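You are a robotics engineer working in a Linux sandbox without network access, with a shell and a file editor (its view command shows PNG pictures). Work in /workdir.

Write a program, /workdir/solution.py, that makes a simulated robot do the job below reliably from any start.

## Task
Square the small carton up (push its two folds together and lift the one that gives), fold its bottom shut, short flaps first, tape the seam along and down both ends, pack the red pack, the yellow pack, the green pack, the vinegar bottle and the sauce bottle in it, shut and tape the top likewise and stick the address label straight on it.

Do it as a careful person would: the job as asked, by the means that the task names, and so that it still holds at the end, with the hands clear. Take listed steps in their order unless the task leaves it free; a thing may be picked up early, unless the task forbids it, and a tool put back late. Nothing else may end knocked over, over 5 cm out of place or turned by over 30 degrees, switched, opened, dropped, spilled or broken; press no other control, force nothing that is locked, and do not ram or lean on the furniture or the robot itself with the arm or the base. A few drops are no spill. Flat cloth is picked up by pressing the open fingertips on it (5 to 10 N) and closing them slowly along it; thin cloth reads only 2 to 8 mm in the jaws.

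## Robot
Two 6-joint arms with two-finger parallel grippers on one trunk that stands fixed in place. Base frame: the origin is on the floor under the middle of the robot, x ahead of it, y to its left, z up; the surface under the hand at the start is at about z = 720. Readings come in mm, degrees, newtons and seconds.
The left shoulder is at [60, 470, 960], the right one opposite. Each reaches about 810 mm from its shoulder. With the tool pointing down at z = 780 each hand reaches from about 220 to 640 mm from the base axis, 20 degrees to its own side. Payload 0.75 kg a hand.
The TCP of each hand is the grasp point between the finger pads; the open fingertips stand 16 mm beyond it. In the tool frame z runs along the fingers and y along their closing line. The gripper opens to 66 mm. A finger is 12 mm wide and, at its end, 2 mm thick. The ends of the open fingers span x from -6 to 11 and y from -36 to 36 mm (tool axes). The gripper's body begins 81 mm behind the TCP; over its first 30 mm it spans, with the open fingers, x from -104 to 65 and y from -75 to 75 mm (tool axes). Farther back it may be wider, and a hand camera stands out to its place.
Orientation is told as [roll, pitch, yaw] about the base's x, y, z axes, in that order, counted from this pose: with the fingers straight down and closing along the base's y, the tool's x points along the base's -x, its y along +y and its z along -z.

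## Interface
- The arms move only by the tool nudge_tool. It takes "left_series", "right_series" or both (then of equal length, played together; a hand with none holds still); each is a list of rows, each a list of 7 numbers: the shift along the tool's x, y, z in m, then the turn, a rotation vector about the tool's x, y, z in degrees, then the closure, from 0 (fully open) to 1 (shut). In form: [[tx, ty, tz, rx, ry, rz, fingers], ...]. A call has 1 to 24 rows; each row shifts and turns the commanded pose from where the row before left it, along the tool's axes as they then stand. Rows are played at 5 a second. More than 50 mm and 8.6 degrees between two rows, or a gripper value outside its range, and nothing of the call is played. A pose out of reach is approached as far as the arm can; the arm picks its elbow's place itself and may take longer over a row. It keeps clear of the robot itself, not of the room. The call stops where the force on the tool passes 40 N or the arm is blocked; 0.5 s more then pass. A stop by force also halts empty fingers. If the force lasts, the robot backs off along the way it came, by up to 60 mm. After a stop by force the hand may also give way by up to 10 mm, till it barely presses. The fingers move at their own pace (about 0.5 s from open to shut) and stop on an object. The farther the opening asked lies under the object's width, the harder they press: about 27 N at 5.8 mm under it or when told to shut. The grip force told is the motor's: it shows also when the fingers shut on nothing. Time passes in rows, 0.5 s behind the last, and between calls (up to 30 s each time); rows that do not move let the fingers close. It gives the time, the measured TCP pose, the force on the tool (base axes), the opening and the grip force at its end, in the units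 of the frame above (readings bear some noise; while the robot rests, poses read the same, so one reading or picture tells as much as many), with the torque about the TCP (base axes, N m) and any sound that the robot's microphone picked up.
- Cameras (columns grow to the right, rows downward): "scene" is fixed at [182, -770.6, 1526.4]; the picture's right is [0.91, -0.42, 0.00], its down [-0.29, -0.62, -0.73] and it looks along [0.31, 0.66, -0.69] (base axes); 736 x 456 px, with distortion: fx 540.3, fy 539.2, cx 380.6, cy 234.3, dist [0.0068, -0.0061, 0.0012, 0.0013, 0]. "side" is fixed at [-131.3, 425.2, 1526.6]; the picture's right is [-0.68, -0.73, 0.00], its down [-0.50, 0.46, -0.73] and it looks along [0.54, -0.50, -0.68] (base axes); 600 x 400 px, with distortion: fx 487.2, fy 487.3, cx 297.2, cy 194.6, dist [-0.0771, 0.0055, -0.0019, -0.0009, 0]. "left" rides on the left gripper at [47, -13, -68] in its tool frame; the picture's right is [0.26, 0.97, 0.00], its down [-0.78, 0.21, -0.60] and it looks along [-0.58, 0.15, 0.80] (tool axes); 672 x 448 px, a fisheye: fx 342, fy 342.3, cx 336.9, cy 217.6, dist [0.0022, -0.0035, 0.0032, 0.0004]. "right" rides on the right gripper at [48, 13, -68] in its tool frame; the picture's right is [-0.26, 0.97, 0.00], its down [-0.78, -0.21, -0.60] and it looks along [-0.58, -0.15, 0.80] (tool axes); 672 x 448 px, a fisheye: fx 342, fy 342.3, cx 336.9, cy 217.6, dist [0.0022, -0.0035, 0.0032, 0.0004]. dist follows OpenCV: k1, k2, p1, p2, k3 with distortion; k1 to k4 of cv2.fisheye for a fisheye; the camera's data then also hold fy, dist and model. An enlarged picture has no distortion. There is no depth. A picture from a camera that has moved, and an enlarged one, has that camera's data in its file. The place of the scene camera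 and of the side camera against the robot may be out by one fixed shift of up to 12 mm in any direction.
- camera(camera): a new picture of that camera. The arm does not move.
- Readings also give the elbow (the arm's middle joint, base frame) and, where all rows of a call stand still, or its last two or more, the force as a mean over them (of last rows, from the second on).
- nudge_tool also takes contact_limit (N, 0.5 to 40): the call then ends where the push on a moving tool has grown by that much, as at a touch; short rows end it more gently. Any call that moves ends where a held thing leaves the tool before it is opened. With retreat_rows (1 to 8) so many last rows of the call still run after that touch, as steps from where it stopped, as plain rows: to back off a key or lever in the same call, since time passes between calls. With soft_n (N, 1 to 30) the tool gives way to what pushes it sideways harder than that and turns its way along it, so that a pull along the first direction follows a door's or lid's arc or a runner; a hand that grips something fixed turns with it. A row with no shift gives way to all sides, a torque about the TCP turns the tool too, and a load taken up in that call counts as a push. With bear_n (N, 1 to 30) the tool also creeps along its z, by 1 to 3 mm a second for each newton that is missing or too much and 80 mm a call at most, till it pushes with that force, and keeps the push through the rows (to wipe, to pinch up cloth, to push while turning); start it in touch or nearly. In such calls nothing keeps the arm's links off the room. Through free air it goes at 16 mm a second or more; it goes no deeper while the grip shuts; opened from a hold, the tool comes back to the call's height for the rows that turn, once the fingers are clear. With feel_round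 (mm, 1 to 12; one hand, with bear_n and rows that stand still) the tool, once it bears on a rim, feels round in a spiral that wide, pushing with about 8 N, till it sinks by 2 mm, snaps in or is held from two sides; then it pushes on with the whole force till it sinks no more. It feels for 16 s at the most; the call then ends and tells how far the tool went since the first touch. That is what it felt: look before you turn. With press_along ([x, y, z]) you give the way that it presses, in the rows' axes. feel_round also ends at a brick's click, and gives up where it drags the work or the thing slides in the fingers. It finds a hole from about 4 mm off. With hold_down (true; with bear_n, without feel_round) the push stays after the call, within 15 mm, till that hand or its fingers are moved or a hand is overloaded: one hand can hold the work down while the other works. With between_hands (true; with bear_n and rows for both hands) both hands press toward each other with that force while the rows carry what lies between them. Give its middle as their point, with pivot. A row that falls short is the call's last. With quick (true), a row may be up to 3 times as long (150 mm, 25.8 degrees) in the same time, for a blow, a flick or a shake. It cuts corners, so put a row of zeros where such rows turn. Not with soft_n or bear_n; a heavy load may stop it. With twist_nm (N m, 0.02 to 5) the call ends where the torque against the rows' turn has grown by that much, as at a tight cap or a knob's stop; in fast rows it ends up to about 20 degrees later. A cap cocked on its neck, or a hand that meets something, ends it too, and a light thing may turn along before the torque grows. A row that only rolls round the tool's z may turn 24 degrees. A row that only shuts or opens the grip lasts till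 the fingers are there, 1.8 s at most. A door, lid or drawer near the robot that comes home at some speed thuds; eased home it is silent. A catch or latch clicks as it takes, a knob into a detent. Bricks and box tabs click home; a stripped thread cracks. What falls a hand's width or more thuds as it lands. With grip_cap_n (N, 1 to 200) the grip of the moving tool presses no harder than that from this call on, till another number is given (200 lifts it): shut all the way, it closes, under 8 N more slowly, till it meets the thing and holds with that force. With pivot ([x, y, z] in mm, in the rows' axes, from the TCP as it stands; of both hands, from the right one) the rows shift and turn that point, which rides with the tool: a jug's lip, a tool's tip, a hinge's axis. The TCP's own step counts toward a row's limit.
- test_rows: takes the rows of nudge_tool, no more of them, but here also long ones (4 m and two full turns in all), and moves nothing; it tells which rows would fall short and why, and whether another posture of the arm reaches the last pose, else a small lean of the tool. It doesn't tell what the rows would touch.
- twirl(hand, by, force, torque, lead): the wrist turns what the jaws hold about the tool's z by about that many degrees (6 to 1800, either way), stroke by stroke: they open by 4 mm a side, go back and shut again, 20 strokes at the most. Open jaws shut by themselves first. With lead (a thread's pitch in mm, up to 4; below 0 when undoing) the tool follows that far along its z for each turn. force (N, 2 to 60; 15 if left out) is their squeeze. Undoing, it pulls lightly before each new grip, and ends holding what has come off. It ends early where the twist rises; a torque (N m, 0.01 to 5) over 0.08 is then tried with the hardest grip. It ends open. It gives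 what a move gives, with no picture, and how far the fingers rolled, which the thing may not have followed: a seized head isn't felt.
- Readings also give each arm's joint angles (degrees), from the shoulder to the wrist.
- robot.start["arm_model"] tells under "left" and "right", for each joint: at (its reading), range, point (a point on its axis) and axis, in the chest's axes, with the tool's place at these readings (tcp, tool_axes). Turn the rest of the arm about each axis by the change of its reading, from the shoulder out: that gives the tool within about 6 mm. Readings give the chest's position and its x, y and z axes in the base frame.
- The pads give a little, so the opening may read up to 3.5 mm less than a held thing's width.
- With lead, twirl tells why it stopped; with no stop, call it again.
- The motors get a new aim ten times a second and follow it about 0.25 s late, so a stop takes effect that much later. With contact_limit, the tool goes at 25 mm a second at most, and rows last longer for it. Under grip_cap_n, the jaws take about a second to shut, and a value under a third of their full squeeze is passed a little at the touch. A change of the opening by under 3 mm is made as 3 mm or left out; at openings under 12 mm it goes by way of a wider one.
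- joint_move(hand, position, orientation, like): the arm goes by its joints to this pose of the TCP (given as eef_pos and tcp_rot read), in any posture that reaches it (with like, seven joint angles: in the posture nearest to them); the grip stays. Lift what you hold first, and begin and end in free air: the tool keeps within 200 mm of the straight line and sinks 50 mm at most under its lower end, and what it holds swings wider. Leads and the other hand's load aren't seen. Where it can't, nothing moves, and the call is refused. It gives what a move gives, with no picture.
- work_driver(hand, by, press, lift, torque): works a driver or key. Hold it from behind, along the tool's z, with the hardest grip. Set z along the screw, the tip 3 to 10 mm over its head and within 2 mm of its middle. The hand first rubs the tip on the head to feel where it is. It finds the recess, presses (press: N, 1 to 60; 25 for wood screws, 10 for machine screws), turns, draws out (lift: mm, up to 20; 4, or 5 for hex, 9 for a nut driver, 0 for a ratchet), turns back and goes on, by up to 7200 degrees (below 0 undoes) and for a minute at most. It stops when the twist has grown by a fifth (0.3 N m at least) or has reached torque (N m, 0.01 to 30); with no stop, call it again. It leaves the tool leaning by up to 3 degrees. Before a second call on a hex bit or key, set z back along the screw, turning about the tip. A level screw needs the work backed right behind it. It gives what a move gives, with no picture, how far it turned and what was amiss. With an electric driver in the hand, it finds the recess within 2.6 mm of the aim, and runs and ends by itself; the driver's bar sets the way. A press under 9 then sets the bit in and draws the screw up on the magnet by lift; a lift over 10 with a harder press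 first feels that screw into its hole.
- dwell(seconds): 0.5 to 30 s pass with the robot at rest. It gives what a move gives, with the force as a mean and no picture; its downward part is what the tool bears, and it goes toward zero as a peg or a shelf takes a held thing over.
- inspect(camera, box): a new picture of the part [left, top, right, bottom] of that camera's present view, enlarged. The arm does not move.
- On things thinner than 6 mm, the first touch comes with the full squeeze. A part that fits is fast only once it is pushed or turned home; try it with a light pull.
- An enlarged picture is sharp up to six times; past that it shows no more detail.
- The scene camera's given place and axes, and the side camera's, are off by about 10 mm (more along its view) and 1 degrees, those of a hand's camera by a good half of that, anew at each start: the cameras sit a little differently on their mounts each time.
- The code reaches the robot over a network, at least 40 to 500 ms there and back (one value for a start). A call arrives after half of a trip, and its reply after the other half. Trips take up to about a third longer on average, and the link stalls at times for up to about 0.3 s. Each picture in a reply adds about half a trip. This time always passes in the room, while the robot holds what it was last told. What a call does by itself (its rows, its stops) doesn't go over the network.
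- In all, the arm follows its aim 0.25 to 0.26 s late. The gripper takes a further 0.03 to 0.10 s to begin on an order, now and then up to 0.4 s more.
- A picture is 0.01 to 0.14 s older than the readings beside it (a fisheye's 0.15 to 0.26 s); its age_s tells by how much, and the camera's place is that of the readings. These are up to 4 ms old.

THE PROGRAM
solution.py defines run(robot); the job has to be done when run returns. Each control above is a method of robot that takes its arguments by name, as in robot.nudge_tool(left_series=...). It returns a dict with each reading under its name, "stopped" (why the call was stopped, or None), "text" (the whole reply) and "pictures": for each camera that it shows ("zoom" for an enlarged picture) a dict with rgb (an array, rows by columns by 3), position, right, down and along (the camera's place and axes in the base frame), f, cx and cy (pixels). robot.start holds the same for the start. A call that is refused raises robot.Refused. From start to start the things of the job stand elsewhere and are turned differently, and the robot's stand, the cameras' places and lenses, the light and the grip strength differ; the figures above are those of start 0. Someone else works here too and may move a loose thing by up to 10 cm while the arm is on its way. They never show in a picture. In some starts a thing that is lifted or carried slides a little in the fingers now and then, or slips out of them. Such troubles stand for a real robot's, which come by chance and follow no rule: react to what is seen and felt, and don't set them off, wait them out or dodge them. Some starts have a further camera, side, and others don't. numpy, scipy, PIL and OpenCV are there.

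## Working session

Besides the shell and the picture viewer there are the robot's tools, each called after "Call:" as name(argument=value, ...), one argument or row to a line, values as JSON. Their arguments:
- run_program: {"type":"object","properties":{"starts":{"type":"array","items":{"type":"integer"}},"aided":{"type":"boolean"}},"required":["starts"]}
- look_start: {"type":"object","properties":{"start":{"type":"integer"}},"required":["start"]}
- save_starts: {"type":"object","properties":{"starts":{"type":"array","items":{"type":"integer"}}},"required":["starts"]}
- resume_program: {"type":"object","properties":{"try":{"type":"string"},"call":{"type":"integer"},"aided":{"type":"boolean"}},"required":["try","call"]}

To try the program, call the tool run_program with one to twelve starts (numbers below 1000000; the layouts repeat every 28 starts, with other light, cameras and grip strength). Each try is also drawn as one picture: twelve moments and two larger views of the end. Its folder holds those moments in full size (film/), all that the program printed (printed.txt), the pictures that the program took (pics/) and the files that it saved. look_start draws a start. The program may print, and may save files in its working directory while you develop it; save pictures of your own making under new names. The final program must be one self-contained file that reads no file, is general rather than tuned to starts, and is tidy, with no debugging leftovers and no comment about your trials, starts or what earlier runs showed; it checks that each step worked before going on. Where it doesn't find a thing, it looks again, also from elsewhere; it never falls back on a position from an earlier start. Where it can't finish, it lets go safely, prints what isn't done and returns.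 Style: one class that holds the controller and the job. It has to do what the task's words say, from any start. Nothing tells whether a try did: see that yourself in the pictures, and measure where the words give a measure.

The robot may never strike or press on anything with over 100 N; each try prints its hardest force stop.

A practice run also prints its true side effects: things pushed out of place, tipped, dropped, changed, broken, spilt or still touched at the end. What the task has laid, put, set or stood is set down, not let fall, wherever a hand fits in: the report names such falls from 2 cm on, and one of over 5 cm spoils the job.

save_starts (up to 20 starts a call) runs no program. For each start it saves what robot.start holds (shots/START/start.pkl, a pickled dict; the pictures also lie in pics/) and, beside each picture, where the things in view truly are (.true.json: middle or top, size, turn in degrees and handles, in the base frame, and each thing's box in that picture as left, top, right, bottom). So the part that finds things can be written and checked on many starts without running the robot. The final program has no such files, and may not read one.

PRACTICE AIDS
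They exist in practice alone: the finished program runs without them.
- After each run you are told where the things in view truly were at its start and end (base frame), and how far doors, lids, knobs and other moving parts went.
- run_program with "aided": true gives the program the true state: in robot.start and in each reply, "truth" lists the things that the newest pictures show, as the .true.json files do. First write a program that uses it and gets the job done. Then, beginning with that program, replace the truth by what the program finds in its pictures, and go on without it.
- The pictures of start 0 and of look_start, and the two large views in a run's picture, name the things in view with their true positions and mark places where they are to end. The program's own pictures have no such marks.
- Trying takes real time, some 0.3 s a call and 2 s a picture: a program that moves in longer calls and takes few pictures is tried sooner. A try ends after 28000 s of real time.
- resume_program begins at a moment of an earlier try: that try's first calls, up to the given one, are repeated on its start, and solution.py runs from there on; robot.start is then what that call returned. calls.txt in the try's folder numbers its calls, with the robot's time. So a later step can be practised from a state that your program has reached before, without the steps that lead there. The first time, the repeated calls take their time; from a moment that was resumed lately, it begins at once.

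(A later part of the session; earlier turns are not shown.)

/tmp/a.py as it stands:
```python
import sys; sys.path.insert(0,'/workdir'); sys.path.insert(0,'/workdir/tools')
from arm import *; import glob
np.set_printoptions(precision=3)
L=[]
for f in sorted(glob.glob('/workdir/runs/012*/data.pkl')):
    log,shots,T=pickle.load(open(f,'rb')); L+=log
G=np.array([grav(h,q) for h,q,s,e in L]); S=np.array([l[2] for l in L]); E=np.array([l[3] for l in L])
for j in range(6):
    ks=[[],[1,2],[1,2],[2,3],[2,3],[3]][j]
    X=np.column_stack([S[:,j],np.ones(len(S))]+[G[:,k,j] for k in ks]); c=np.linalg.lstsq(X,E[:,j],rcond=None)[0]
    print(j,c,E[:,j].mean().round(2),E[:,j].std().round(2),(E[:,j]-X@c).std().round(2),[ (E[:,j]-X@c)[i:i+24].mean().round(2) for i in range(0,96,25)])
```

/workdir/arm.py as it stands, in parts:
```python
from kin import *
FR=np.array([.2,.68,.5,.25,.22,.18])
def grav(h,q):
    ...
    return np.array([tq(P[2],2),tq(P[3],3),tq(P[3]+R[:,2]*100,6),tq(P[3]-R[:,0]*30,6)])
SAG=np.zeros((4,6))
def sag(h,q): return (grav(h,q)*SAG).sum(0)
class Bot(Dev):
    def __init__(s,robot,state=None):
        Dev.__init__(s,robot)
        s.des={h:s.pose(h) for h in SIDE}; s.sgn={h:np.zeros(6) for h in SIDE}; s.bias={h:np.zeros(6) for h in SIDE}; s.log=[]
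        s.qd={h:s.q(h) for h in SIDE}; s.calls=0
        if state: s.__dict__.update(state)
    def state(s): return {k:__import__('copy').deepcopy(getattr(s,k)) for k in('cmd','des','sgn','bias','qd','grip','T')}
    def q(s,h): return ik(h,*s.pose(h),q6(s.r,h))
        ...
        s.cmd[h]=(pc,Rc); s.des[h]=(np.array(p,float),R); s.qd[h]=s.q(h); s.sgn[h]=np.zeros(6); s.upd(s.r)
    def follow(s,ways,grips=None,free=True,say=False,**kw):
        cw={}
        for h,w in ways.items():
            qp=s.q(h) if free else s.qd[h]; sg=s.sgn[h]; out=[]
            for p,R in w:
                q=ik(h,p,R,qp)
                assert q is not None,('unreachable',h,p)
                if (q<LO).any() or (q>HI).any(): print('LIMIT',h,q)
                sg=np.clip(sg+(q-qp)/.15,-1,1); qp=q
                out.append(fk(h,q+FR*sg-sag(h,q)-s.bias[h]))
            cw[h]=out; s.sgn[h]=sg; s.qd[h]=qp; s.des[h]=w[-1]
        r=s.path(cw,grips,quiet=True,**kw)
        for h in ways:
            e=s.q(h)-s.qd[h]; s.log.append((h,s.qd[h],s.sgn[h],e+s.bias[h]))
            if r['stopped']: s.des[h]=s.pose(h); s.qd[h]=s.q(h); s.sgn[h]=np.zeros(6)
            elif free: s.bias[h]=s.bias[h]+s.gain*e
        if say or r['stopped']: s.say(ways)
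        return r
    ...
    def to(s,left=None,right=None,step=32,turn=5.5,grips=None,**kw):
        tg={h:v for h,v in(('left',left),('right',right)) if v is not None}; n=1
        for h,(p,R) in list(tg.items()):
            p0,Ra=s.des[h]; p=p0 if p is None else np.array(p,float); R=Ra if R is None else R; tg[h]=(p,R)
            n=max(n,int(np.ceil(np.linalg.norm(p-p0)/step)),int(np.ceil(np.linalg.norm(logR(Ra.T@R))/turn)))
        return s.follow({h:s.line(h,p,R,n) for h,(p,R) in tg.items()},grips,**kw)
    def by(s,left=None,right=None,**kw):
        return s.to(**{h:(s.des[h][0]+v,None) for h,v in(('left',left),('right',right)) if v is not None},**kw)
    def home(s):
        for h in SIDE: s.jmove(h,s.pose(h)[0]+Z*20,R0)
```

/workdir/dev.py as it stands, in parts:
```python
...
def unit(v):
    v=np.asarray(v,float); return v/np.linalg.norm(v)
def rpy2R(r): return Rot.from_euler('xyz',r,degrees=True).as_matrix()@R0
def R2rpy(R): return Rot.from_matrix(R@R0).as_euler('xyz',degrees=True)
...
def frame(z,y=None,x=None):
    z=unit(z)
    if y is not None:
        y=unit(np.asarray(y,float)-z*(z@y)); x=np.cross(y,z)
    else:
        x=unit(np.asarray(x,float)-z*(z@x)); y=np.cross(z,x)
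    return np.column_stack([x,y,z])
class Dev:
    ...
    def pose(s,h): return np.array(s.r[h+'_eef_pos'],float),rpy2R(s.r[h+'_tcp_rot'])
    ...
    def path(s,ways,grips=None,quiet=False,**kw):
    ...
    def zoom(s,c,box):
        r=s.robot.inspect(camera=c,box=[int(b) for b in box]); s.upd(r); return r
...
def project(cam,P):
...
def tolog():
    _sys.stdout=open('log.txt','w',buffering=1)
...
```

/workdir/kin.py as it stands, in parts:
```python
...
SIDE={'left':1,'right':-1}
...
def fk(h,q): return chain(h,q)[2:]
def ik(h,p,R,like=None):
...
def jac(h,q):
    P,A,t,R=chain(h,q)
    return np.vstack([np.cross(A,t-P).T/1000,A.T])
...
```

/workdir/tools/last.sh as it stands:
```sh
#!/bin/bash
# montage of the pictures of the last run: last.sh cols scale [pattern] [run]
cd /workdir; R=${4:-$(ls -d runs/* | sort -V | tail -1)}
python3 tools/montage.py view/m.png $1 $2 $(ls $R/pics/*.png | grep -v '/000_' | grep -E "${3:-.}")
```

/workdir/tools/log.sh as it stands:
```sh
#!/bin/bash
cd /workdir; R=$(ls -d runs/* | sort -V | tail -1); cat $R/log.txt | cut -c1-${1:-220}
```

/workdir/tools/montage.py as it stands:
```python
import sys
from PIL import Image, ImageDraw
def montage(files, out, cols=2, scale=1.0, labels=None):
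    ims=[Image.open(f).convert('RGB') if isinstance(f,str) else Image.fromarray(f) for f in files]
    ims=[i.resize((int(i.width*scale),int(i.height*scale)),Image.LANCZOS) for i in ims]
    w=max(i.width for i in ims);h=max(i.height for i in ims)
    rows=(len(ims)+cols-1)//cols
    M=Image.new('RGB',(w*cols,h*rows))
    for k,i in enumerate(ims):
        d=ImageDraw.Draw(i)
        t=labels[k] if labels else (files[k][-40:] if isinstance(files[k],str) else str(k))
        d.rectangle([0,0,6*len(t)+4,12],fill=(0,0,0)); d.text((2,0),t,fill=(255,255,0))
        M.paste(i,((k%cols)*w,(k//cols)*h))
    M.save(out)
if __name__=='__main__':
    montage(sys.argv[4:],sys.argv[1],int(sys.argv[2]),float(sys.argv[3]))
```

View /workdir/view/m.png

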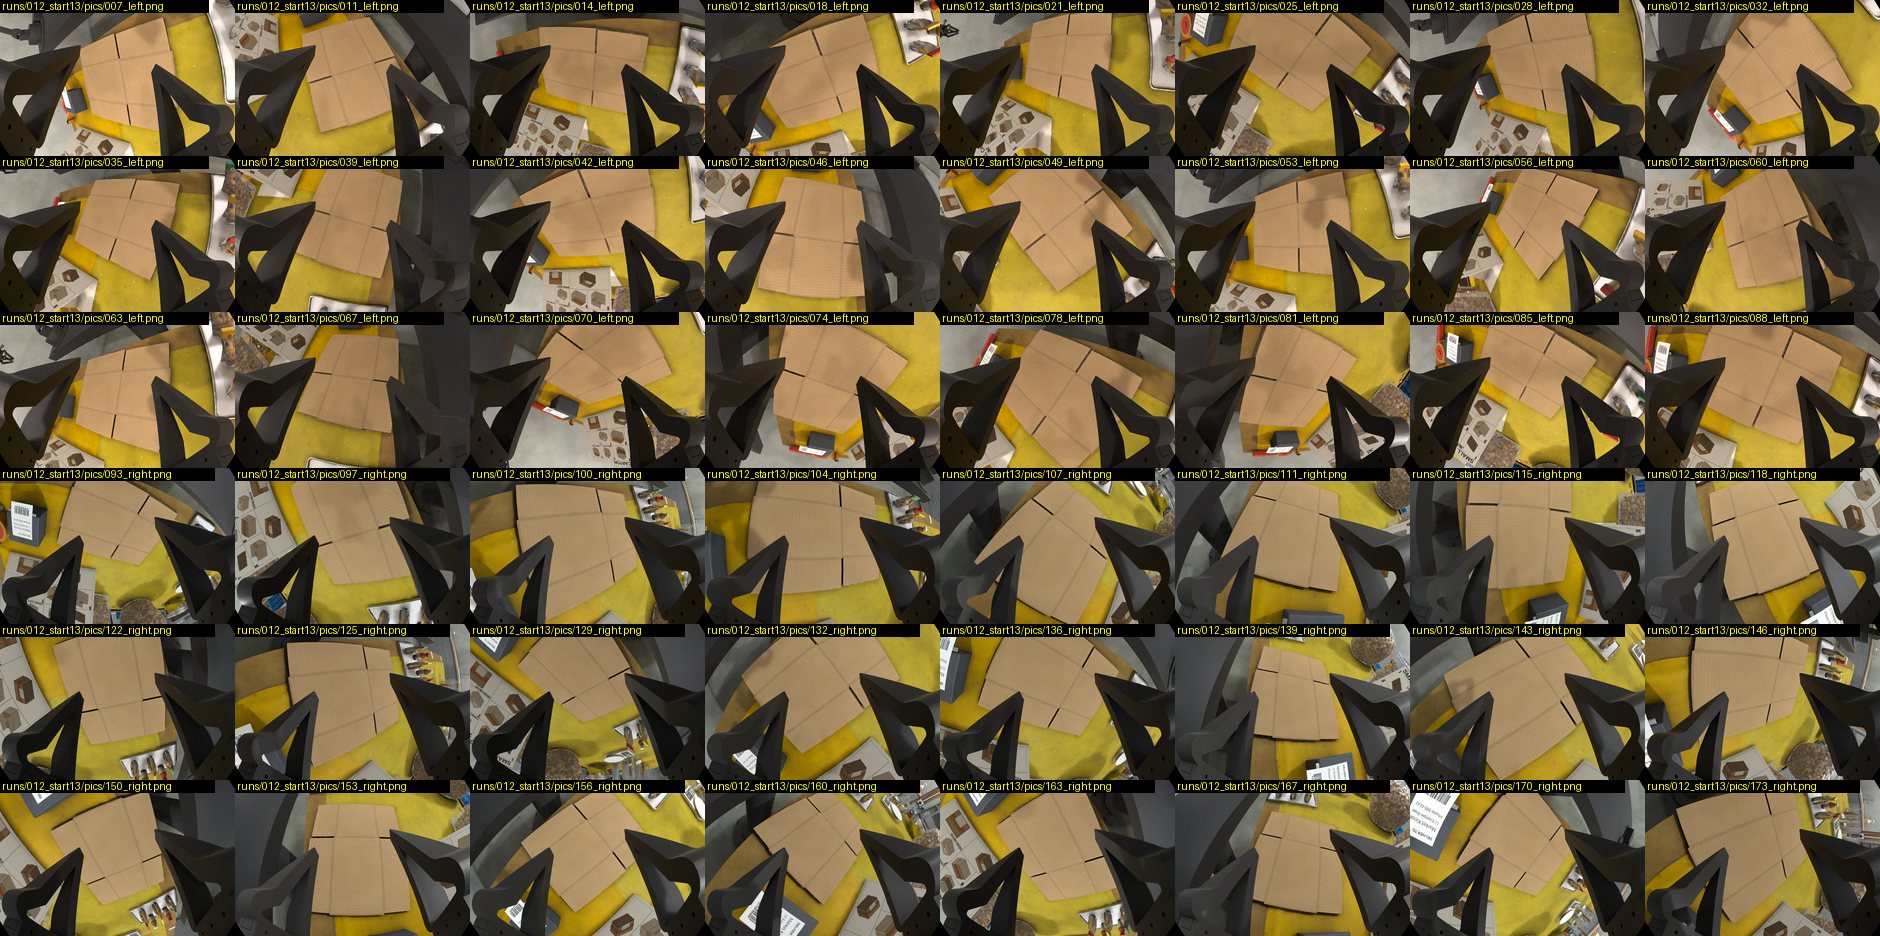

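```bash
cd /workdir; cat >> /tmp/a.py <<'E'
S_=np.zeros((4,6))
for j in range(1,6):
    ks=[[],[2],[1,2],[2],[2],[3]][j]
    X=np.column_stack([G[:,k,j] for k in ks]); c=np.linalg.lstsq(X,E[:,j],rcond=None)[0]; S_[ks,j]=c
print(S_.round(3).tolist())
C=np.array([jac(h,q)@np.radians(e-(g*S_).sum(0)) for (h,q,s,e),g in zip(L,G)]); print(C[:,:3].std(0)*1000,np.degrees(C[:,3:].std(0)))
E
python3 /tmp/a.py | tail -2
```

```text
[[0.0, 0.0, 0.0, 0.0, 0.0, 0.0], [0.0, 0.0, 0.277, 0.0, 0.0, 0.0], [0.0, 0.208, -0.101, 0.406, 0.246, 0.0], [0.0, 0.0, 0.0, 0.0, 0.0, 0.134]]
[0.837 0.837 2.157] [0.188 0.263 0.176]
```

```bash
cd /workdir; sed -i 's/^SAG=np.zeros((4,6))/SAG=np.array([[0,0,0,0,0,0],[0,0,.277,0,0,0],[0,.208,-.101,.406,.246,0],[0,0,0,0,0,.134]])/' arm.py
cat > solution.py <<'E'
import sys,os; sys.path.insert(0,'/workdir')
from arm import *
def run(robot):
    tolog(); d=Bot(robot); d.home()
    c=d.T['small carton']; C=np.array(c['centre'],float); a=np.radians(c['yaw']); u=np.array([np.cos(a),np.sin(a),0])
    L=C-110*u; Rr=C+260*u; L[2]=Rr[2]=720
    RL=rpy2R([-15,0,0]); RR=rpy2R([5,0,0])
    d.to(left=(L-u*20+Z*150,RL),right=(Rr+u*20+Z*150,RR),grips={'left':1,'right':1})
    d.to(left=(L-u*15+Z*30,RL),right=(Rr+u*12+Z*30,RR),say=1)
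    d.to(left=(L-u*15+Z*19,RL),right=(Rr+u*12+Z*20.5,RR),step=4,say=1)
    d.by(left=u*8,right=-u*10,step=4,say=1,free=False)
    for i in range(4):
        d.by(left=u*2,right=-u*3,step=4,say=1,free=False)
    d.cam('right'); ang(d)
    p0=d.des['right'][0].copy()
    for th in (8,16,30,45,60,75,90):
        t=np.radians(th)
        d.to(right=(p0+Z*150*np.sin(t)-u*150*(1-np.cos(t)),None),step=8,say=1,free=False)
        d.cam('scene'); ang(d)
    pickle.dump(d.state(),open('state.pkl','wb'))
E
```

```text
(no output)
```

Call:
run_program(
  starts=[13],
  aided=true,
)

```text
start 13: the program ran to its end; ended at 24 s after 25 calls; force stops 0; side effects: sampler right is still touched; sampler back is still touched; sampler left is still touched; picture: runs/013_start13/film.png
truly, at the start (base frame, mm): small carton middle [396.0, 50.0, 722.0], turned -91.0 degrees; red pack middle [400.0, 326.0, 782.0], turned 91.0 degrees; small carton inside top [334.0, 52.0, 798.0], turned -91.0 degrees; yellow pack middle [325.0, 320.0, 782.0], turned 94.0 degrees; green pack middle [250.0, 314.0, 782.0], turned 97.0 degrees; vinegar bottle middle [363.0, 418.0, 772.0], turned 94.0 degrees; sauce bottle middle [273.0, 411.0, 772.0], turned 94.0 degrees; address label middle [442.0, -327.0, 795.0], turned -86.0 degrees; small carton front bottom flap middle [289.0, 53.0, 722.0], turned to 0.0 degrees (shut 90.0, open 0.0); small carton left bottom flap middle [294.0, 88.0, 728.0], turned to 0.0 degrees (shut 90.0, open 0.0); small carton back bottom flap middle [286.0, -97.0, 731.0], turned to 0.0 degrees (shut 90.0, open 0.0); small carton left wall middle [396.0, 85.0, 728.0], turned to 2.0 degrees (shut 90.0, open 0.0); small carton back wall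 middle [392.0, -100.0, 731.0], turned to 178.0 degrees (shut 90.0, open 0.0); small carton right bottom flap middle [289.0, -132.0, 724.0], turned to -0.0 degrees (shut 90.0, open 0.0); sampler tray middle [322.0, 360.0, 727.0], turned 94.0 degrees; small carton right wall middle [391.0, -135.0, 724.0], turned to 2.0 degrees (shut 90.0, open 0.0)
truly, at the end (base frame, mm): small carton middle [424.0, 71.0, 767.0], turned -79.0 degrees; red pack middle [400.0, 326.0, 782.0], turned 91.0 degrees; small carton inside top [358.0, 91.0, 837.0], turned -79.0 degrees; yellow pack middle [325.0, 320.0, 782.0], turned 94.0 degrees; green pack middle [250.0, 314.0, 782.0], turned 97.0 degrees; vinegar bottle middle [363.0, 418.0, 772.0], turned 94.0 degrees; sauce bottle middle [273.0, 411.0, 772.0], turned 94.0 degrees; address label middle [442.0, -327.0, 795.0], turned -86.0 degrees; small carton left wall middle [418.0, 105.0, 759.0], turned to 2.5 degrees (shut 90.0, open 0.0); small carton right wall middle [455.0, -93.0, 847.0], turned to 2.5 degrees (shut 90.0, open 0.0); small carton back wall middle [448.0, -59.0, 839.0], turned to 177.5 degrees (shut 90.0, open 0.0); small carton left top flap middle [519.0, 124.0, 759.0], turned to 0.0 degrees (shut 90.0, open 0.0); small carton left bottom flap middle [317.0, 87.0, 759.0], turned to 0.0 degrees (shut 90.0, open 0.0); small carton right bottom flap middle [354.0, -112.0, 847.0], turned to -0.0 degrees (shut 90.0, open 0.0); small carton right top flap middle [556.0, -75.0, 847.0], turned to -0.0 degrees (shut 90.0, open 0.0); small carton front top flap middle [529.0, 90.0, 767.0], turned to 0.0 degrees (shut 90.0, open 0.0)
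truly, parts that move: small carton front bottom flap turns from 90 (shut) to 0 (open) degrees: 0 at the start, 0 to 0 on the way, 0 at the end; small carton left bottom flap turns from 90 (shut) to 0 (open) degrees: 0 at the start, 0 to 0 on the way, 0 at the end; small carton back bottom flap turns from 90 (shut) to 0 (open) degrees: 0 at the start, 0 to 0 on the way, 0 at the end; small carton left wall turns from 90 (shut) to 0 (open) degrees: 2 at the start, 2 to 2.5 on the way, 2.5 at the end; small carton back wall turns from 90 (shut) to 0 (open) degrees: 178 at the start, 177.5 to 178 on the way, 177.5 at the end; small carton right bottom flap turns from 90 (shut) to 0 (open) degrees: -0 at the start, -0 to -0 on the way, -0 at the end; small carton right wall turns from 90 (shut) to 0 (open) degrees: 2 at the start, 2 to 2.5 on the way, 2.5 at the end; small carton left top flap turns from 90 (shut) to 0 (open) degrees: 0 at the start, 0 to 0 on the way, 0 at the end
```

```bash
cd /workdir; tools/log.sh; tools/last.sh 4 0.6
```

```text
t6 l p[398.2 176.5 749.7] e[ 0.   1.5 -0.3] er[-0.   0.3 -0. ] F[-3.2  2.8  2.2] w0.0 g24 q[ 35  35 104  22  34  18]
t6 r p[ 389.8 -222.6  749.9] e[-1.5 -0.6 -0.1] er[ 0.2  0.3 -0. ] F[-2.5 -1.7  1.3] w0.0 g25 q[ 35  33 108   7  37  29]
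t7 l p[399.8 173.  739. ] e[ 1.6 -2.   0. ] er[-0.1 -0.2  0.2] F[-3.2  2.3  1.6] w0.0 g24 q[ 36  37 104  23  32  17]
t7 r p[ 391.9 -221.2  740.5] e[0.6 0.8 0. ] er[ 0.3 -0.1  0. ] F[-2.3 -1.9  1.2] w0.0 g25 q[ 35  34 108   7  35  29]
t8 l p[396.9 167.  739. ] e[-1.1  0.   0. ] er[ 0.1 -0.3 -0.2] F[-3.7  2.7  1.7] w0.0 g24 q[ 37  37 103  22  32  18]
t8 r p[ 392.2 -213.7  740.2] e[ 0.8 -1.7 -0.3] er[-0.4 -0.1 -0.2] F[-3.2 -3.5  2.6] w0.0 g24 q[ 36  35 106   6  36  31]
t9 l p[397.3 166.9 738.4] e[-0.7  1.9 -0.6] er[ 0.3 -0.2 -0.1] F[-4.   4.7  2. ] w0.0 g24 q[ 37  37 103  22  33  19]
t9 r p[ 392.5 -213.3  740.1] e[ 1.  -4.3 -0.4] er[-0.6  0.1 -0.4] F[-5.  -5.1  2.5] w0.0 g24 q[ 36  35 106   6  37  32]
t10 l p[397.8 167.1 738. ] e[-0.2  4.1 -1. ] er[0.4 0.  0. ] F[-5.1  7.5  4.8] w0.0 g24 q[ 37  37 103  22  33  19]
t10 r p[ 393.  -213.3  740.3] e[ 1.5 -7.3 -0.2] er[-0.8  0.2 -0.6] F[-6.1 -7.5  5.4] w0.0 g24 q[ 36  35 105   6  37  32]
t11 l p[398.7 167.1 737.9] e[ 0.8  6.1 -1.1] er[0.6 0.1 0.2] F[-6.4  8.1  5. ] w0.0 g24 q[ 37  38 102  21  33  20]
t11 r p[ 393.6 -213.   740.3] e[  2.  -10.   -0.2] er[-0.9  0.4 -0.8] F[-6.6 -9.8  7.3] w0.0 g24 q[ 36  35 105   6  38  32]
t12 l p[399.8 167.3 738.1] e[ 1.9  8.3 -0.9] er[0.7 0.2 0.4] F[-6.2 10.5  6.6] w0.0 g24 q[ 37  38 102  21  33  20]
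t12 r p[ 394.6 -212.4  740. ] e[  3.  -12.4  -0.5] er[-1.   0.5 -0.8] F[ -7.3 -12.7   9.4] w0.0 g24 q[ 36  36 105   6  38  32]
     btf:0 bw:178 lbf:0 ltf:0 lw:2 rbf:-0 rw:2 [([397.0, 52.0, 722.0], -91.0, 0)]
t13 r p[ 396.  -211.5  757. ] e[  4.3 -13.   -4.4] er[-0.9  0.6 -1. ] F[ 0.8 -5.6 -3. ] w0.0 g24 q[ 36  33 104   6  41  33]
     btf:0 bw:178 lbf:0 ltf:0 lw:2 rbf:-0 rw:2 [([398.0, 53.0, 726.0], -91.0, 2)]
t14 r p[ 399.  -209.3  777.4] e[  7.3 -15.1  -4.4] er[-1.   0.6 -1.5] F[-0.2 -6.4 -2.7] w0.0 g24 q[ 36  31 103   5  44  34]
     btf:0 bw:178 lbf:0 ltf:0 lw:2 rbf:-0 rw:2 [([400.0, 53.0, 733.0], -90.0, 6)]
t16 r p[ 404.3 -201.5  812.2] e[ 12.3 -21.6  -3.3] er[-1.4  0.5 -1.9] F[-0.3 -8.8 -1.7] w0.0 g24 q[ 37  28 100   4  50  36]
     bw:178 fbf:0 lbf:0 ltf:0 lw:2 rbf:-0 rw:2 [([403.0, 56.0, 743.0], -90.0, 11)]
t18 r p[ 413.4 -190.   844.9] e[ 21.  -34.   -1.7] er[-1.9 -0.2 -2.3] F[  0.  -16.1   1.5] w0.0 g24 q[37 27 95  3 56 38]
     bw:178 fbf:0 ftf:0 lbf:0 ltf:0 lw:2 rbf:-0 rw:2 [([407.0, 61.0, 752.0], -89.0, 16)]
t20 r p[ 434.1 -180.2  870.9] e[ 41.2 -55.2   0.5] er[-2.9 -1.1 -4.2] F[ -2.7 -26.2   9.3] w0.0 g24 q[37 28 87  1 63 41]
     bw:178 fbf:0 ftf:0 lbf:0 ltf:0 lw:2 rbf:-0 rw:2 [([414.0, 64.0, 760.0], -85.0, 21)]
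t21 r p[ 439.6 -179.8  872. ] e[0. 0. 0.] er[0. 0. 0.] F[3.8 1.8 0.3] w0.0 g24 q[37 29 85  0 64 42]
   STOP stopped in row 3 (right hand): the arm was blocked (hand on something outside); the commanded pose is now the measured one
     bw:178 fbf:0 ftf:0 lbf:0 ltf:0 lw:2 rbf:-0 rw:2 [([416.0, 64.0, 760.0], -84.0, 20)]
t24 r p[ 465.3 -162.9  897.8] e[0. 0. 0.] er[0. 0. 0.] F[4.2 2.5 0.9] w0.0 g24 q[38 32 74 -3 71 50]
   STOP stopped in row 13 (right hand): the arm was blocked; the commanded pose is now the measured one
     bw:178 fbf:0 ftf:0 lbf:0 ltf:0 lw:2 rbf:-0 rw:2 [([424.0, 71.0, 767.0], -79.0, 25)]
```

View /workdir/view/m.png

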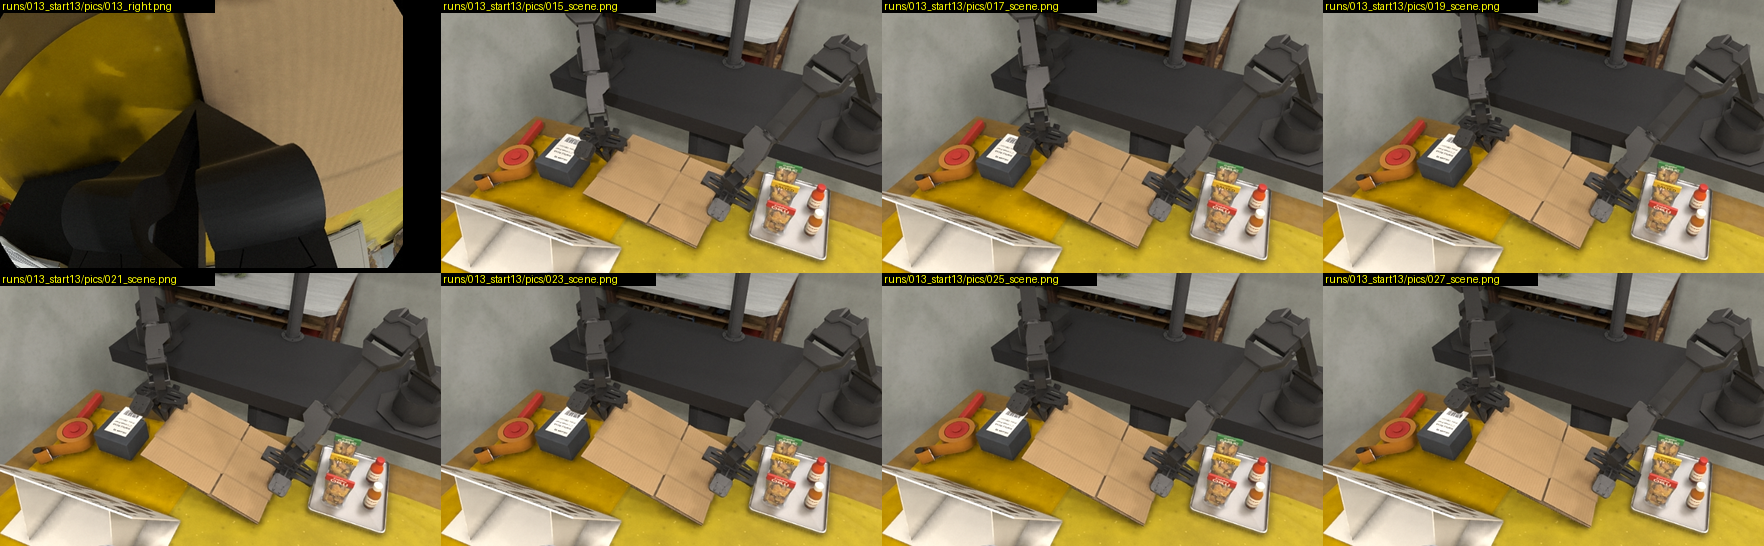

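```bash
cd /workdir; python3 - <<'E'
import re
s=open('arm.py').read()
s=s.replace("def follow(s,ways,grips=None,free=True,say=False,**kw):","def follow(s,ways,grips=None,free=True,say=False,push=None,**kw):")
s=s.replace("""            for p,R in w:
                q=ik(h,p,R,qp)""","""            F0=s.push[h]; F1=np.array((push or {}).get(h,F0),float); s.push[h]=F1
            for k,(p,R) in enumerate(w):
                q=ik(h,p,R,qp)""")
s=s.replace("out.append(fk(h,q+FR*sg-sag(h,q)-s.bias[h]))","F=F0+(F1-F0)*(k+1)/len(w); J=jac(h,q)\n                out.append(fk(h,q+FR*sg-sag(h,q)-s.bias[h]+np.degrees((J[:3].T@F+J[3:].T@np.cross(R[:,2]*.016,F))/KP)))")
s=s.replace("s.qd={h:s.q(h) for h in SIDE}; s.calls=0","s.qd={h:s.q(h) for h in SIDE}; s.calls=0; s.push={h:np.zeros(3) for h in SIDE}")
s=s.replace("'grip','T')","'grip','T','push')")
s=s.replace("if r['stopped']: s.des[h]","if r['stopped']: s.push[h]=np.zeros(3); s.des[h]")
s=s.replace("FR=np.array","KP=np.array([64,265,227,30,60,30.])\nFR=np.array",1)
s=s.replace("n=1\n","n=kw.pop('n',1)\n")
open('arm.py','w').write(s)
E
cat > solution.py <<'E'
import sys,os; sys.path.insert(0,'/workdir')
from arm import *
def run(robot):
    tolog(); d=Bot(robot); d.home()
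    c=d.T['small carton']; C=np.array(c['centre'],float); a=np.radians(c['yaw']); u=np.array([np.cos(a),np.sin(a),0])
    L=C-110*u; Rr=C+260*u; L[2]=Rr[2]=720
    RL=rpy2R([-15,0,0]); RR=rpy2R([5,0,0])
    d.to(left=(L-u*20+Z*150,RL),right=(Rr+u*20+Z*150,RR),grips={'left':1,'right':1})
    d.to(left=(L-u*15+Z*30,RL),right=(Rr+u*12+Z*30,RR))
    d.to(left=(L-u*15+Z*19,RL),right=(Rr+u*12+Z*20.5,RR),step=4)
    d.by(left=u*8,right=-u*9,step=4,say=1,free=False)
    out=[]
    for f in (5,10,15,20,25,30,34):
        d.by(left=u*0,right=-u*0,n=3,say=1,free=False,push=dict(left=u*f,right=-u*f))
        for h in SIDE:
            q=d.q(h); e=np.radians(ik(h,*d.cmd[h],q)-q+sag(h,q)+d.bias[h]); tau=-jac(h,q).T@np.r_[d.r[h+'_force'],d.r[h+'_moment']]; out.append((e,tau))
            print('      ',np.degrees(e).round(2).tolist(),tau.round(2).tolist())
        d.cam('scene'); ang(d)
        if d.r['stopped']: break
    pickle.dump(d.state(),open('state.pkl','wb'))
E
```

```text
(no output)
```

Call:
run_program(
  starts=[13],
  aided=true,
)

```text
start 13: the program ran to its end; ended at 15 s after 16 calls; force stops 0; side effects: sampler is still touched; sampler back is still touched; picture: runs/014_start13/film.png
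truly, at the start (base frame, mm): small carton middle [396.0, 50.0, 722.0], turned -91.0 degrees; red pack middle [400.0, 326.0, 782.0], turned 91.0 degrees; small carton inside top [334.0, 52.0, 798.0], turned -91.0 degrees; yellow pack middle [325.0, 320.0, 782.0], turned 94.0 degrees; green pack middle [250.0, 314.0, 782.0], turned 97.0 degrees; vinegar bottle middle [363.0, 418.0, 772.0], turned 94.0 degrees; sauce bottle middle [273.0, 411.0, 772.0], turned 94.0 degrees; address label middle [442.0, -327.0, 795.0], turned -86.0 degrees; small carton front bottom flap middle [289.0, 53.0, 722.0], turned to 0.0 degrees (shut 90.0, open 0.0); small carton left bottom flap middle [294.0, 88.0, 728.0], turned to 0.0 degrees (shut 90.0, open 0.0); small carton back bottom flap middle [286.0, -97.0, 731.0], turned to 0.0 degrees (shut 90.0, open 0.0); small carton left wall middle [396.0, 85.0, 728.0], turned to 2.0 degrees (shut 90.0, open 0.0); small carton back wall middle [392.0, -100.0, 731.0], turned to 178.0 degrees (shut 90.0, open 0.0); small carton right bottom flap middle [289.0, -132.0, 724.0], turned to -0.0 degrees (shut 90.0, open 0.0); sampler tray middle [322.0, 360.0, 727.0], turned 94.0 degrees; small carton right wall middle [391.0, -135.0, 724.0], turned to 2.0 degrees (shut 90.0, open 0.0)
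truly, at the end (base frame, mm): small carton middle [401.0, 52.0, 722.0], turned -91.0 degrees; red pack middle [400.0, 326.0, 782.0], turned 91.0 degrees; small carton inside top [339.0, 53.0, 799.0], turned -91.0 degrees; yellow pack middle [325.0, 320.0, 782.0], turned 94.0 degrees; green pack middle [250.0, 314.0, 782.0], turned 97.0 degrees; vinegar bottle middle [363.0, 418.0, 772.0], turned 94.0 degrees; sauce bottle middle [273.0, 411.0, 772.0], turned 94.0 degrees; address label middle [442.0, -327.0, 795.0], turned -86.0 degrees; small carton left wall middle [402.0, 87.0, 729.0], turned to 2.0 degrees (shut 90.0, open 0.0); small carton right wall middle [397.0, -133.0, 724.0], turned to 2.0 degrees (shut 90.0, open 0.0); small carton back wall middle [398.0, -98.0, 731.0], turned to 178.0 degrees (shut 90.0, open 0.0); small carton left bottom flap middle [300.0, 89.0, 729.0], turned to 0.0 degrees (shut 90.0, open 0.0); small carton right bottom flap middle [295.0, -131.0, 724.0], turned to -0.0 degrees (shut 90.0, open 0.0); small carton left top flap middle [504.0, 85.0, 729.0], turned to 0.0 degrees (shut 90.0, open 0.0); label feeder middle [468.0, -325.0, 757.0], turned -86.0 degrees; small carton front bottom flap middle [295.0, 54.0, 722.0], turned to 0.0 degrees (shut 90.0, open 0.0)
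truly, parts that move: small carton front bottom flap turns from 90 (shut) to 0 (open) degrees: 0 at the start, 0 to 0 on the way, 0 at the end; small carton left bottom flap turns from 90 (shut) to 0 (open) degrees: 0 at the start, 0 to 0 on the way, 0 at the end; small carton back bottom flap turns from 90 (shut) to 0 (open) degrees: 0 at the start, 0 to 0 on the way, 0 at the end; small carton left wall turns from 90 (shut) to 0 (open) degrees: 2 at the start, 2 to 2 on the way, 2 at the end; small carton back wall turns from 90 (shut) to 0 (open) degrees: 178 at the start, 178 to 178 on the way, 178 at the end; small carton right bottom flap turns from 90 (shut) to 0 (open) degrees: -0 at the start, -0 to -0 on the way, -0 at the end; small carton right wall turns from 90 (shut) to 0 (open) degrees: 2 at the start, 2 to 2 on the way, 2 at the end; small carton left top flap turns from 90 (shut) to 0 (open) degrees: 0 at the start, 0 to 0 on the way, 0 at the end
```

```bash
cd /workdir; tools/log.sh
```

```text
t8 l p[396.4 167.  738.2] e[-1.6  0.  -0.8] er[-0.  -0.1 -0.1] F[-3.4  1.5  1.6] w0.0 g24 q[ 37  37 103  23  32  18]
t8 r p[ 391.9 -214.7  740.4] e[ 0.5 -1.7 -0.1] er[-0.2  0.   0. ] F[-1.8 -2.5  2. ] w0.0 g24 q[ 36  35 106   7  36  31]
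t9 l p[398.4 166.7 739.2] e[ 0.4 -0.3  0.2] er[-0.3 -0.1  0.1] F[-2.2 10.3  0.4] w0.0 g24 q[ 37  37 103  23  32  18]
t9 r p[ 392.6 -213.7  739.9] e[ 1.2 -0.7 -0.6] er[ 0.1 -0.1 -0.6] F[-2.4 -8.5  3.1] w0.0 g24 q[ 36  35 106   7  36  31]
       [1.81, 0.58, -0.95, 0.26, 0.19, 0.63] [2.79, -1.49, -3.18, 1.09, -0.9, 0.08]
       [1.84, 0.45, -0.86, 0.74, -0.05, -0.19] [2.19, -0.4, -2.55, 0.74, -1.41, 0.01]
     btf:0 bw:178 lbf:0 ltf:0 lw:2 rbf:-0 rw:2 [([397.0, 52.0, 722.0], -91.0, 0)]
t11 l p[398.7 166.6 739.1] e[ 0.7 -0.4  0.1] er[-0.2  0.1  1. ] F[-4.3 16.6  2.9] w0.0 g24 q[ 37  37 103  23  33  19]
t11 r p[ 392.9 -213.5  740. ] e[ 1.5 -0.5 -0.5] er[ 0.3 -0.1 -0.8] F[ -2.  -15.1   3.5] w0.0 g24 q[ 36  35 106   7  36  31]
       [3.31, 0.38, -1.17, 1.53, -0.14, -0.54] [4.35, -1.8, -5.17, 1.44, -1.88, -0.05]
       [3.38, 0.31, -1.22, 1.5, -0.46, -0.09] [4.51, -0.96, -3.94, 1.46, -1.93, -0.0]
     btf:0 bw:178 lbf:0 ltf:0 lw:2 rbf:-0 rw:2 [([397.0, 52.0, 722.0], -91.0, 0)]
t12 l p[399.3 166.4 739.6] e[ 1.3 -0.6  0.6] er[-0.4  0.3  0.9] F[-5.7 24.2  3.7] w0.0 g24 q[ 36  37 103  23  33  19]
t12 r p[ 393.6 -213.3  740. ] e[ 2.2 -0.3 -0.5] er[ 0.5  0.2 -1.6] F[ -5.8 -24.9   4.2] w0.0 g24 q[ 35  35 106   8  36  31]
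       [5.01, 0.19, -1.29, 2.14, -0.76, -0.02] [6.44, -2.58, -7.26, 2.35, -2.42, 0.07]
       [5.02, 0.05, -1.33, 2.05, -1.22, -0.35] [6.93, -2.39, -7.37, 2.18, -3.31, -0.1]
     btf:0 bw:178 lbf:0 ltf:0 lw:2 rbf:-0 rw:2 [([397.0, 52.0, 722.0], -91.0, 0)]
t14 l p[400.6 166.5 739.5] e[ 2.6 -0.5  0.5] er[-0.5  0.3  1.6] F[-2.6 30.1  4. ] w0.0 g24 q[ 36  37 103  23  33  19]
t14 r p[ 395.  -213.1  740.1] e[ 3.6 -0.1 -0.4] er[ 0.9  0.1 -2.4] F[ -4.6 -31.4   6.3] w0.0 g24 q[ 35  35 106   8  36  31]
       [6.65, -0.02, -1.54, 3.09, -0.88, -0.54] [9.4, -2.99, -7.93, 3.03, -2.46, 0.02]
       [6.67, -0.1, -1.69, 2.64, -1.39, -0.58] [9.42, -2.35, -8.37, 2.92, -3.91, -0.09]
     btf:0 bw:178 lbf:0 ltf:0 lw:2 rbf:-0 rw:2 [([399.0, 52.0, 722.0], -91.0, 0)]
t15 l p[402.6 167.4 739.5] e[0. 0. 0.] er[0. 0. 0.] F[-1.3  1.   0.6] w0.0 g24 q[ 36  37 103  24  32  19]
t15 r p[ 396.9 -213.6  739.8] e[0. 0. 0.] er[0. 0. 0.] F[0.7 0.2 0.1] w0.0 g24 q[ 35  35 106   8  36  32]
   STOP stopped in row 3 (left hand): the arm was blocked; the commanded pose is now the measured one
       [0.01, 1.03, 0.23, -0.2, 0.26, 0.32] [-0.0, -0.03, -0.5, 0.05, -0.2, -0.02]
       [0.08, 0.94, 0.09, 0.1, 0.19, 0.11] [0.15, 0.29, 0.42, -0.02, 0.24, -0.03]
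     bw:178 fbf:0 lbf:0 ltf:0 lw:2 rbf:-0 rw:2 [([401.0, 52.0, 722.0], -91.0, 0)]
```

```bash
cd /workdir; sed -i 's/^KP=.*/KP=np.array([81,300,350,60,100,30.])/' arm.py
cat >> arm.py <<'E'
CAMPOS={'left':np.array([47,-13,-68.]),'right':np.array([48,13,-68.])}
def lookpose(h,eye,target,up=None,px_up=18):
    """tool pose that puts the camera at eye, target px_up degrees above the picture's middle; up = direction of the tool's +x"""
    s=SIDE[h]; ca=unit([-.58,.15*s,.8]); ca=Ry(px_up)@ca
    R=frame(np.array(target,float)-eye,x=np.array(up if up is not None else [-1,0,0.],float))@frame(ca,x=np.array([1.,0,0])).T
    return np.array(eye,float)-R@CAMPOS[h],R
def handzoom(d,h,P,half):
    p,R=d.pose(h); s=SIDE[h]
    cam=dict(position=p+R@CAMPOS[h],right=R@unit([.26*s,.97,0]),down=R@unit([-.78,.21*s,-.6]),along=R@unit([-.58,.15*s,.8]),f=342,cx=336.9,cy=217.6,model='fisheye',dist=[0,0,0,0])
    u,v=project(cam,[P])[0]
    return d.zoom(h,[max(0,u-half),max(0,v-half),min(672,u+half),min(448,v+half)])
E
cat > solution.py <<'E'
import sys,os; sys.path.insert(0,'/workdir')
from arm import *
def run(robot):
    tolog(); d=Bot(robot); d.home()
    c=d.T['small carton']; C=np.array(c['centre'],float); a=np.radians(c['yaw']); u=np.array([np.cos(a),np.sin(a),0]); w=np.cross(Z,u)
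    L=C-110*u; Rr=C+260*u; L[2]=Rr[2]=726
    d.to(left=([330,400,1050],R0))
    for P,e in((Rr+w*140,w*130+u*30+Z*90),(Rr+w*140-u*220,w*110+u*90+Z*90)):
        p,R=lookpose('right',P+e,P,up=-Z+w*-.2,px_up=25); print(p,R2rpy(R),ik('right',p,R))
    for h,P,e in(('right',Rr+w*64,u*50-w*60+Z*85),('left',L+w*64,-u*50-w*60+Z*85),('left',L-w*143,-u*20-w*90+Z*60),('right',Rr-w*143,u*20-w*90+Z*60)):
        p,R=lookpose(h,P+e,P,up=-Z,px_up=28); print(p,R2rpy(R),ik(h,p,R))
        d.to(**{h:(p+Z*80,R)}); d.to(**{h:(p,R)},say=1); handzoom(d,h,P,70); d.to(**{h:(p+Z*120+[0,SIDE[h]*50,0],R)})
E
```

```text
(no output)
```

Call:
run_program(
  starts=[9],
  aided=true,
)

```text
start 9: the program crashed; ended at 24 s after 17 calls; force stops 0; side effects: none; picture: runs/015_start9/film.png
truly, at the start (base frame, mm): small carton middle [423.0, 68.0, 722.0], turned -89.0 degrees; red pack middle [397.0, 273.0, 782.0], turned 20.0 degrees; small carton inside top [361.0, 67.0, 798.0], turned -89.0 degrees; yellow pack middle [368.0, 342.0, 782.0], turned 23.0 degrees; green pack middle [339.0, 412.0, 782.0], turned 26.0 degrees; vinegar bottle middle [473.0, 337.0, 772.0], turned 23.0 degrees; sauce bottle middle [439.0, 420.0, 772.0], turned 23.0 degrees; address label middle [457.0, -312.0, 795.0], turned -85.0 degrees; small carton front bottom flap middle [317.0, 66.0, 722.0], turned to 0.0 degrees (shut 90.0, open 0.0); small carton left bottom flap middle [320.0, 101.0, 728.0], turned to 0.0 degrees (shut 90.0, open 0.0); small carton back bottom flap middle [319.0, -84.0, 731.0], turned to 0.0 degrees (shut 90.0, open 0.0); small carton left wall middle [422.0, 103.0, 728.0], turned to 2.0 degrees (shut 90.0, open 0.0); small carton back wall middle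 [426.0, -82.0, 731.0], turned to 178.0 degrees (shut 90.0, open 0.0); sampler tray middle [405.0, 358.0, 727.0], turned 23.0 degrees; small carton left top flap middle [525.0, 105.0, 728.0], turned to 0.0 degrees (shut 90.0, open 0.0); small carton front top flap middle [529.0, 70.0, 722.0], turned to 0.0 degrees (shut 90.0, open 0.0)
truly, at the end (base frame, mm): small carton middle [423.0, 68.0, 722.0], turned -89.0 degrees; red pack middle [397.0, 273.0, 782.0], turned 20.0 degrees; small carton inside top [361.0, 67.0, 798.0], turned -89.0 degrees; yellow pack middle [368.0, 342.0, 782.0], turned 23.0 degrees; green pack middle [339.0, 412.0, 782.0], turned 26.0 degrees; vinegar bottle middle [473.0, 337.0, 772.0], turned 23.0 degrees; sauce bottle middle [439.0, 420.0, 772.0], turned 23.0 degrees; address label middle [457.0, -312.0, 795.0], turned -85.0 degrees; label feeder middle [483.0, -310.0, 757.0], turned -85.0 degrees; small carton right wall middle [426.0, -117.0, 724.0], turned to 2.0 degrees (shut 90.0, open 0.0); small carton right bottom flap middle [324.0, -119.0, 724.0], turned to -0.0 degrees (shut 90.0, open 0.0); small carton back wall middle [426.0, -82.0, 731.0], turned to 178.0 degrees (shut 90.0, open 0.0); small carton back bottom flap middle [319.0, -84.0, 731.0], turned to 0.0 degrees (shut 90.0, open 0.0); small carton right top flap middle [529.0, -116.0, 724.0], turned to -0.0 degrees (shut 90.0, open 0.0); small carton left bottom flap middle [320.0, 101.0, 728.0], turned to 0.0 degrees (shut 90.0, open 0.0); small carton back top flap middle [532.0, -80.0, 731.0], turned to 0.0 degrees (shut 90.0, open 0.0)
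truly, parts that move: small carton front bottom flap turns from 90 (shut) to 0 (open) degrees: 0 at the start, 0 to 0 on the way, 0 at the end; small carton left bottom flap turns from 90 (shut) to 0 (open) degrees: 0 at the start, 0 to 0 on the way, 0 at the end; small carton back bottom flap turns from 90 (shut) to 0 (open) degrees: 0 at the start, 0 to 0 on the way, 0 at the end; small carton left wall turns from 90 (shut) to 0 (open) degrees: 2 at the start, 2 to 2 on the way, 2 at the end; small carton back wall turns from 90 (shut) to 0 (open) degrees: 178 at the start, 178 to 178 on the way, 178 at the end; small carton left top flap turns from 90 (shut) to 0 (open) degrees: 0 at the start, 0 to 0 on the way, 0 at the end; small carton front top flap turns from 90 (shut) to 0 (open) degrees: 0 at the start, 0 to 0 on the way, 0 at the end; bench scale tare button slides from 0 (shut) to 2 (open) mm: -0 at the start, -0 to -0 on the way, -0 at the end
Traceback (most recent call last):
  File "solution.py", line 12, in run
    d.to(**{h:(p+Z*80,R)}); d.to(**{h:(p,R)},say=1); handzoom(d,h,P,70); d.to(**{h:(p+Z*120+[0,SIDE[h]*50,0],R)})
                            ~~~~^^^^^^^^^^^^^^^^^^^
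  File "/workdir/arm.py", line 58, in to
    return s.follow({h:s.line(h,p,R,n) for h,(p,R) in tg.items()},grips,**kw)
           ~~~~~~~~^^^^^^^^^^^^^^^^^^^^^^^^^^^^^^^^^^^^^^^^^^^^^^^^^^^^^^^^^^
  File "/workdir/arm.py", line 34, in follow
    r=s.path(cw,grips,quiet=True,**kw)
  File "/workdir/dev.py", line 44, in path
    s.r=s.robot.nudge_tool(**a,**kw); s.upd(s.r)
        ~~~~~~~~~~~~~~~~~~^^^^^^^^^^
Refused: row 1 steps farther than a row can; nothing moved
```

```bash
cd /workdir; tools/log.sh;  tools/last.sh 2 0.9
```

```text
[ 618.  -195.6  801.1] [ 13.  -45.1 163. ] None
[615.2   0.  803. ] [ 20.3 -45.9 128.3] None
[ 493.8 -192.3  781.5] [  8.7 -34.7  40.8] [ 26.2  34.4 105.8  65.5  18.5 -76.9]
t8 r p[ 495.4 -187.8  794.4] e[ 1.6  4.5 12.9] er[ 0.3 -1.8  1.1] F[-7.3 -4.  18.6] w64.8 g0 q[ 27  33 106  66  18 -78]
[486.6 181.1 780.9] [ -8.7 -34.7 -38.8] [ 28.6  34.1 106.6  66.7  15.7 -74.6]
t14 l p[485.7 182.3 780.4] e[-0.9  1.2 -0.5] er[ 0.3 -0.2 -0.1] F[ 0.8 -0.1  1. ] w66.0 g0 q[ 29  34 107  67  15 -75]
[269.7 179.8 776.2] [ -8.7 -49.1 -11.5] [  73.2   26.8  143.1 -122.    43.7  176.3]
t19 l p[269.6 178.5 831.2] e[-0.1 -1.3 55. ] er[-0.3 -0.  -0.1] F[ 0.3 -0.9  1.3] w66.0 g0 q[ 73  13 144  70 -38 -20]
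    left hand out of reach, approached as far as the arm can row 2 (row 2: the arm would meet the robot's body; short by 25.0 mm and 1.0 degrees)
[ 276.9 -198.9  777. ] [  8.7 -49.1  13.5] [  69.1   25.9  147.1 -131.1   44.8 -179.5]
```

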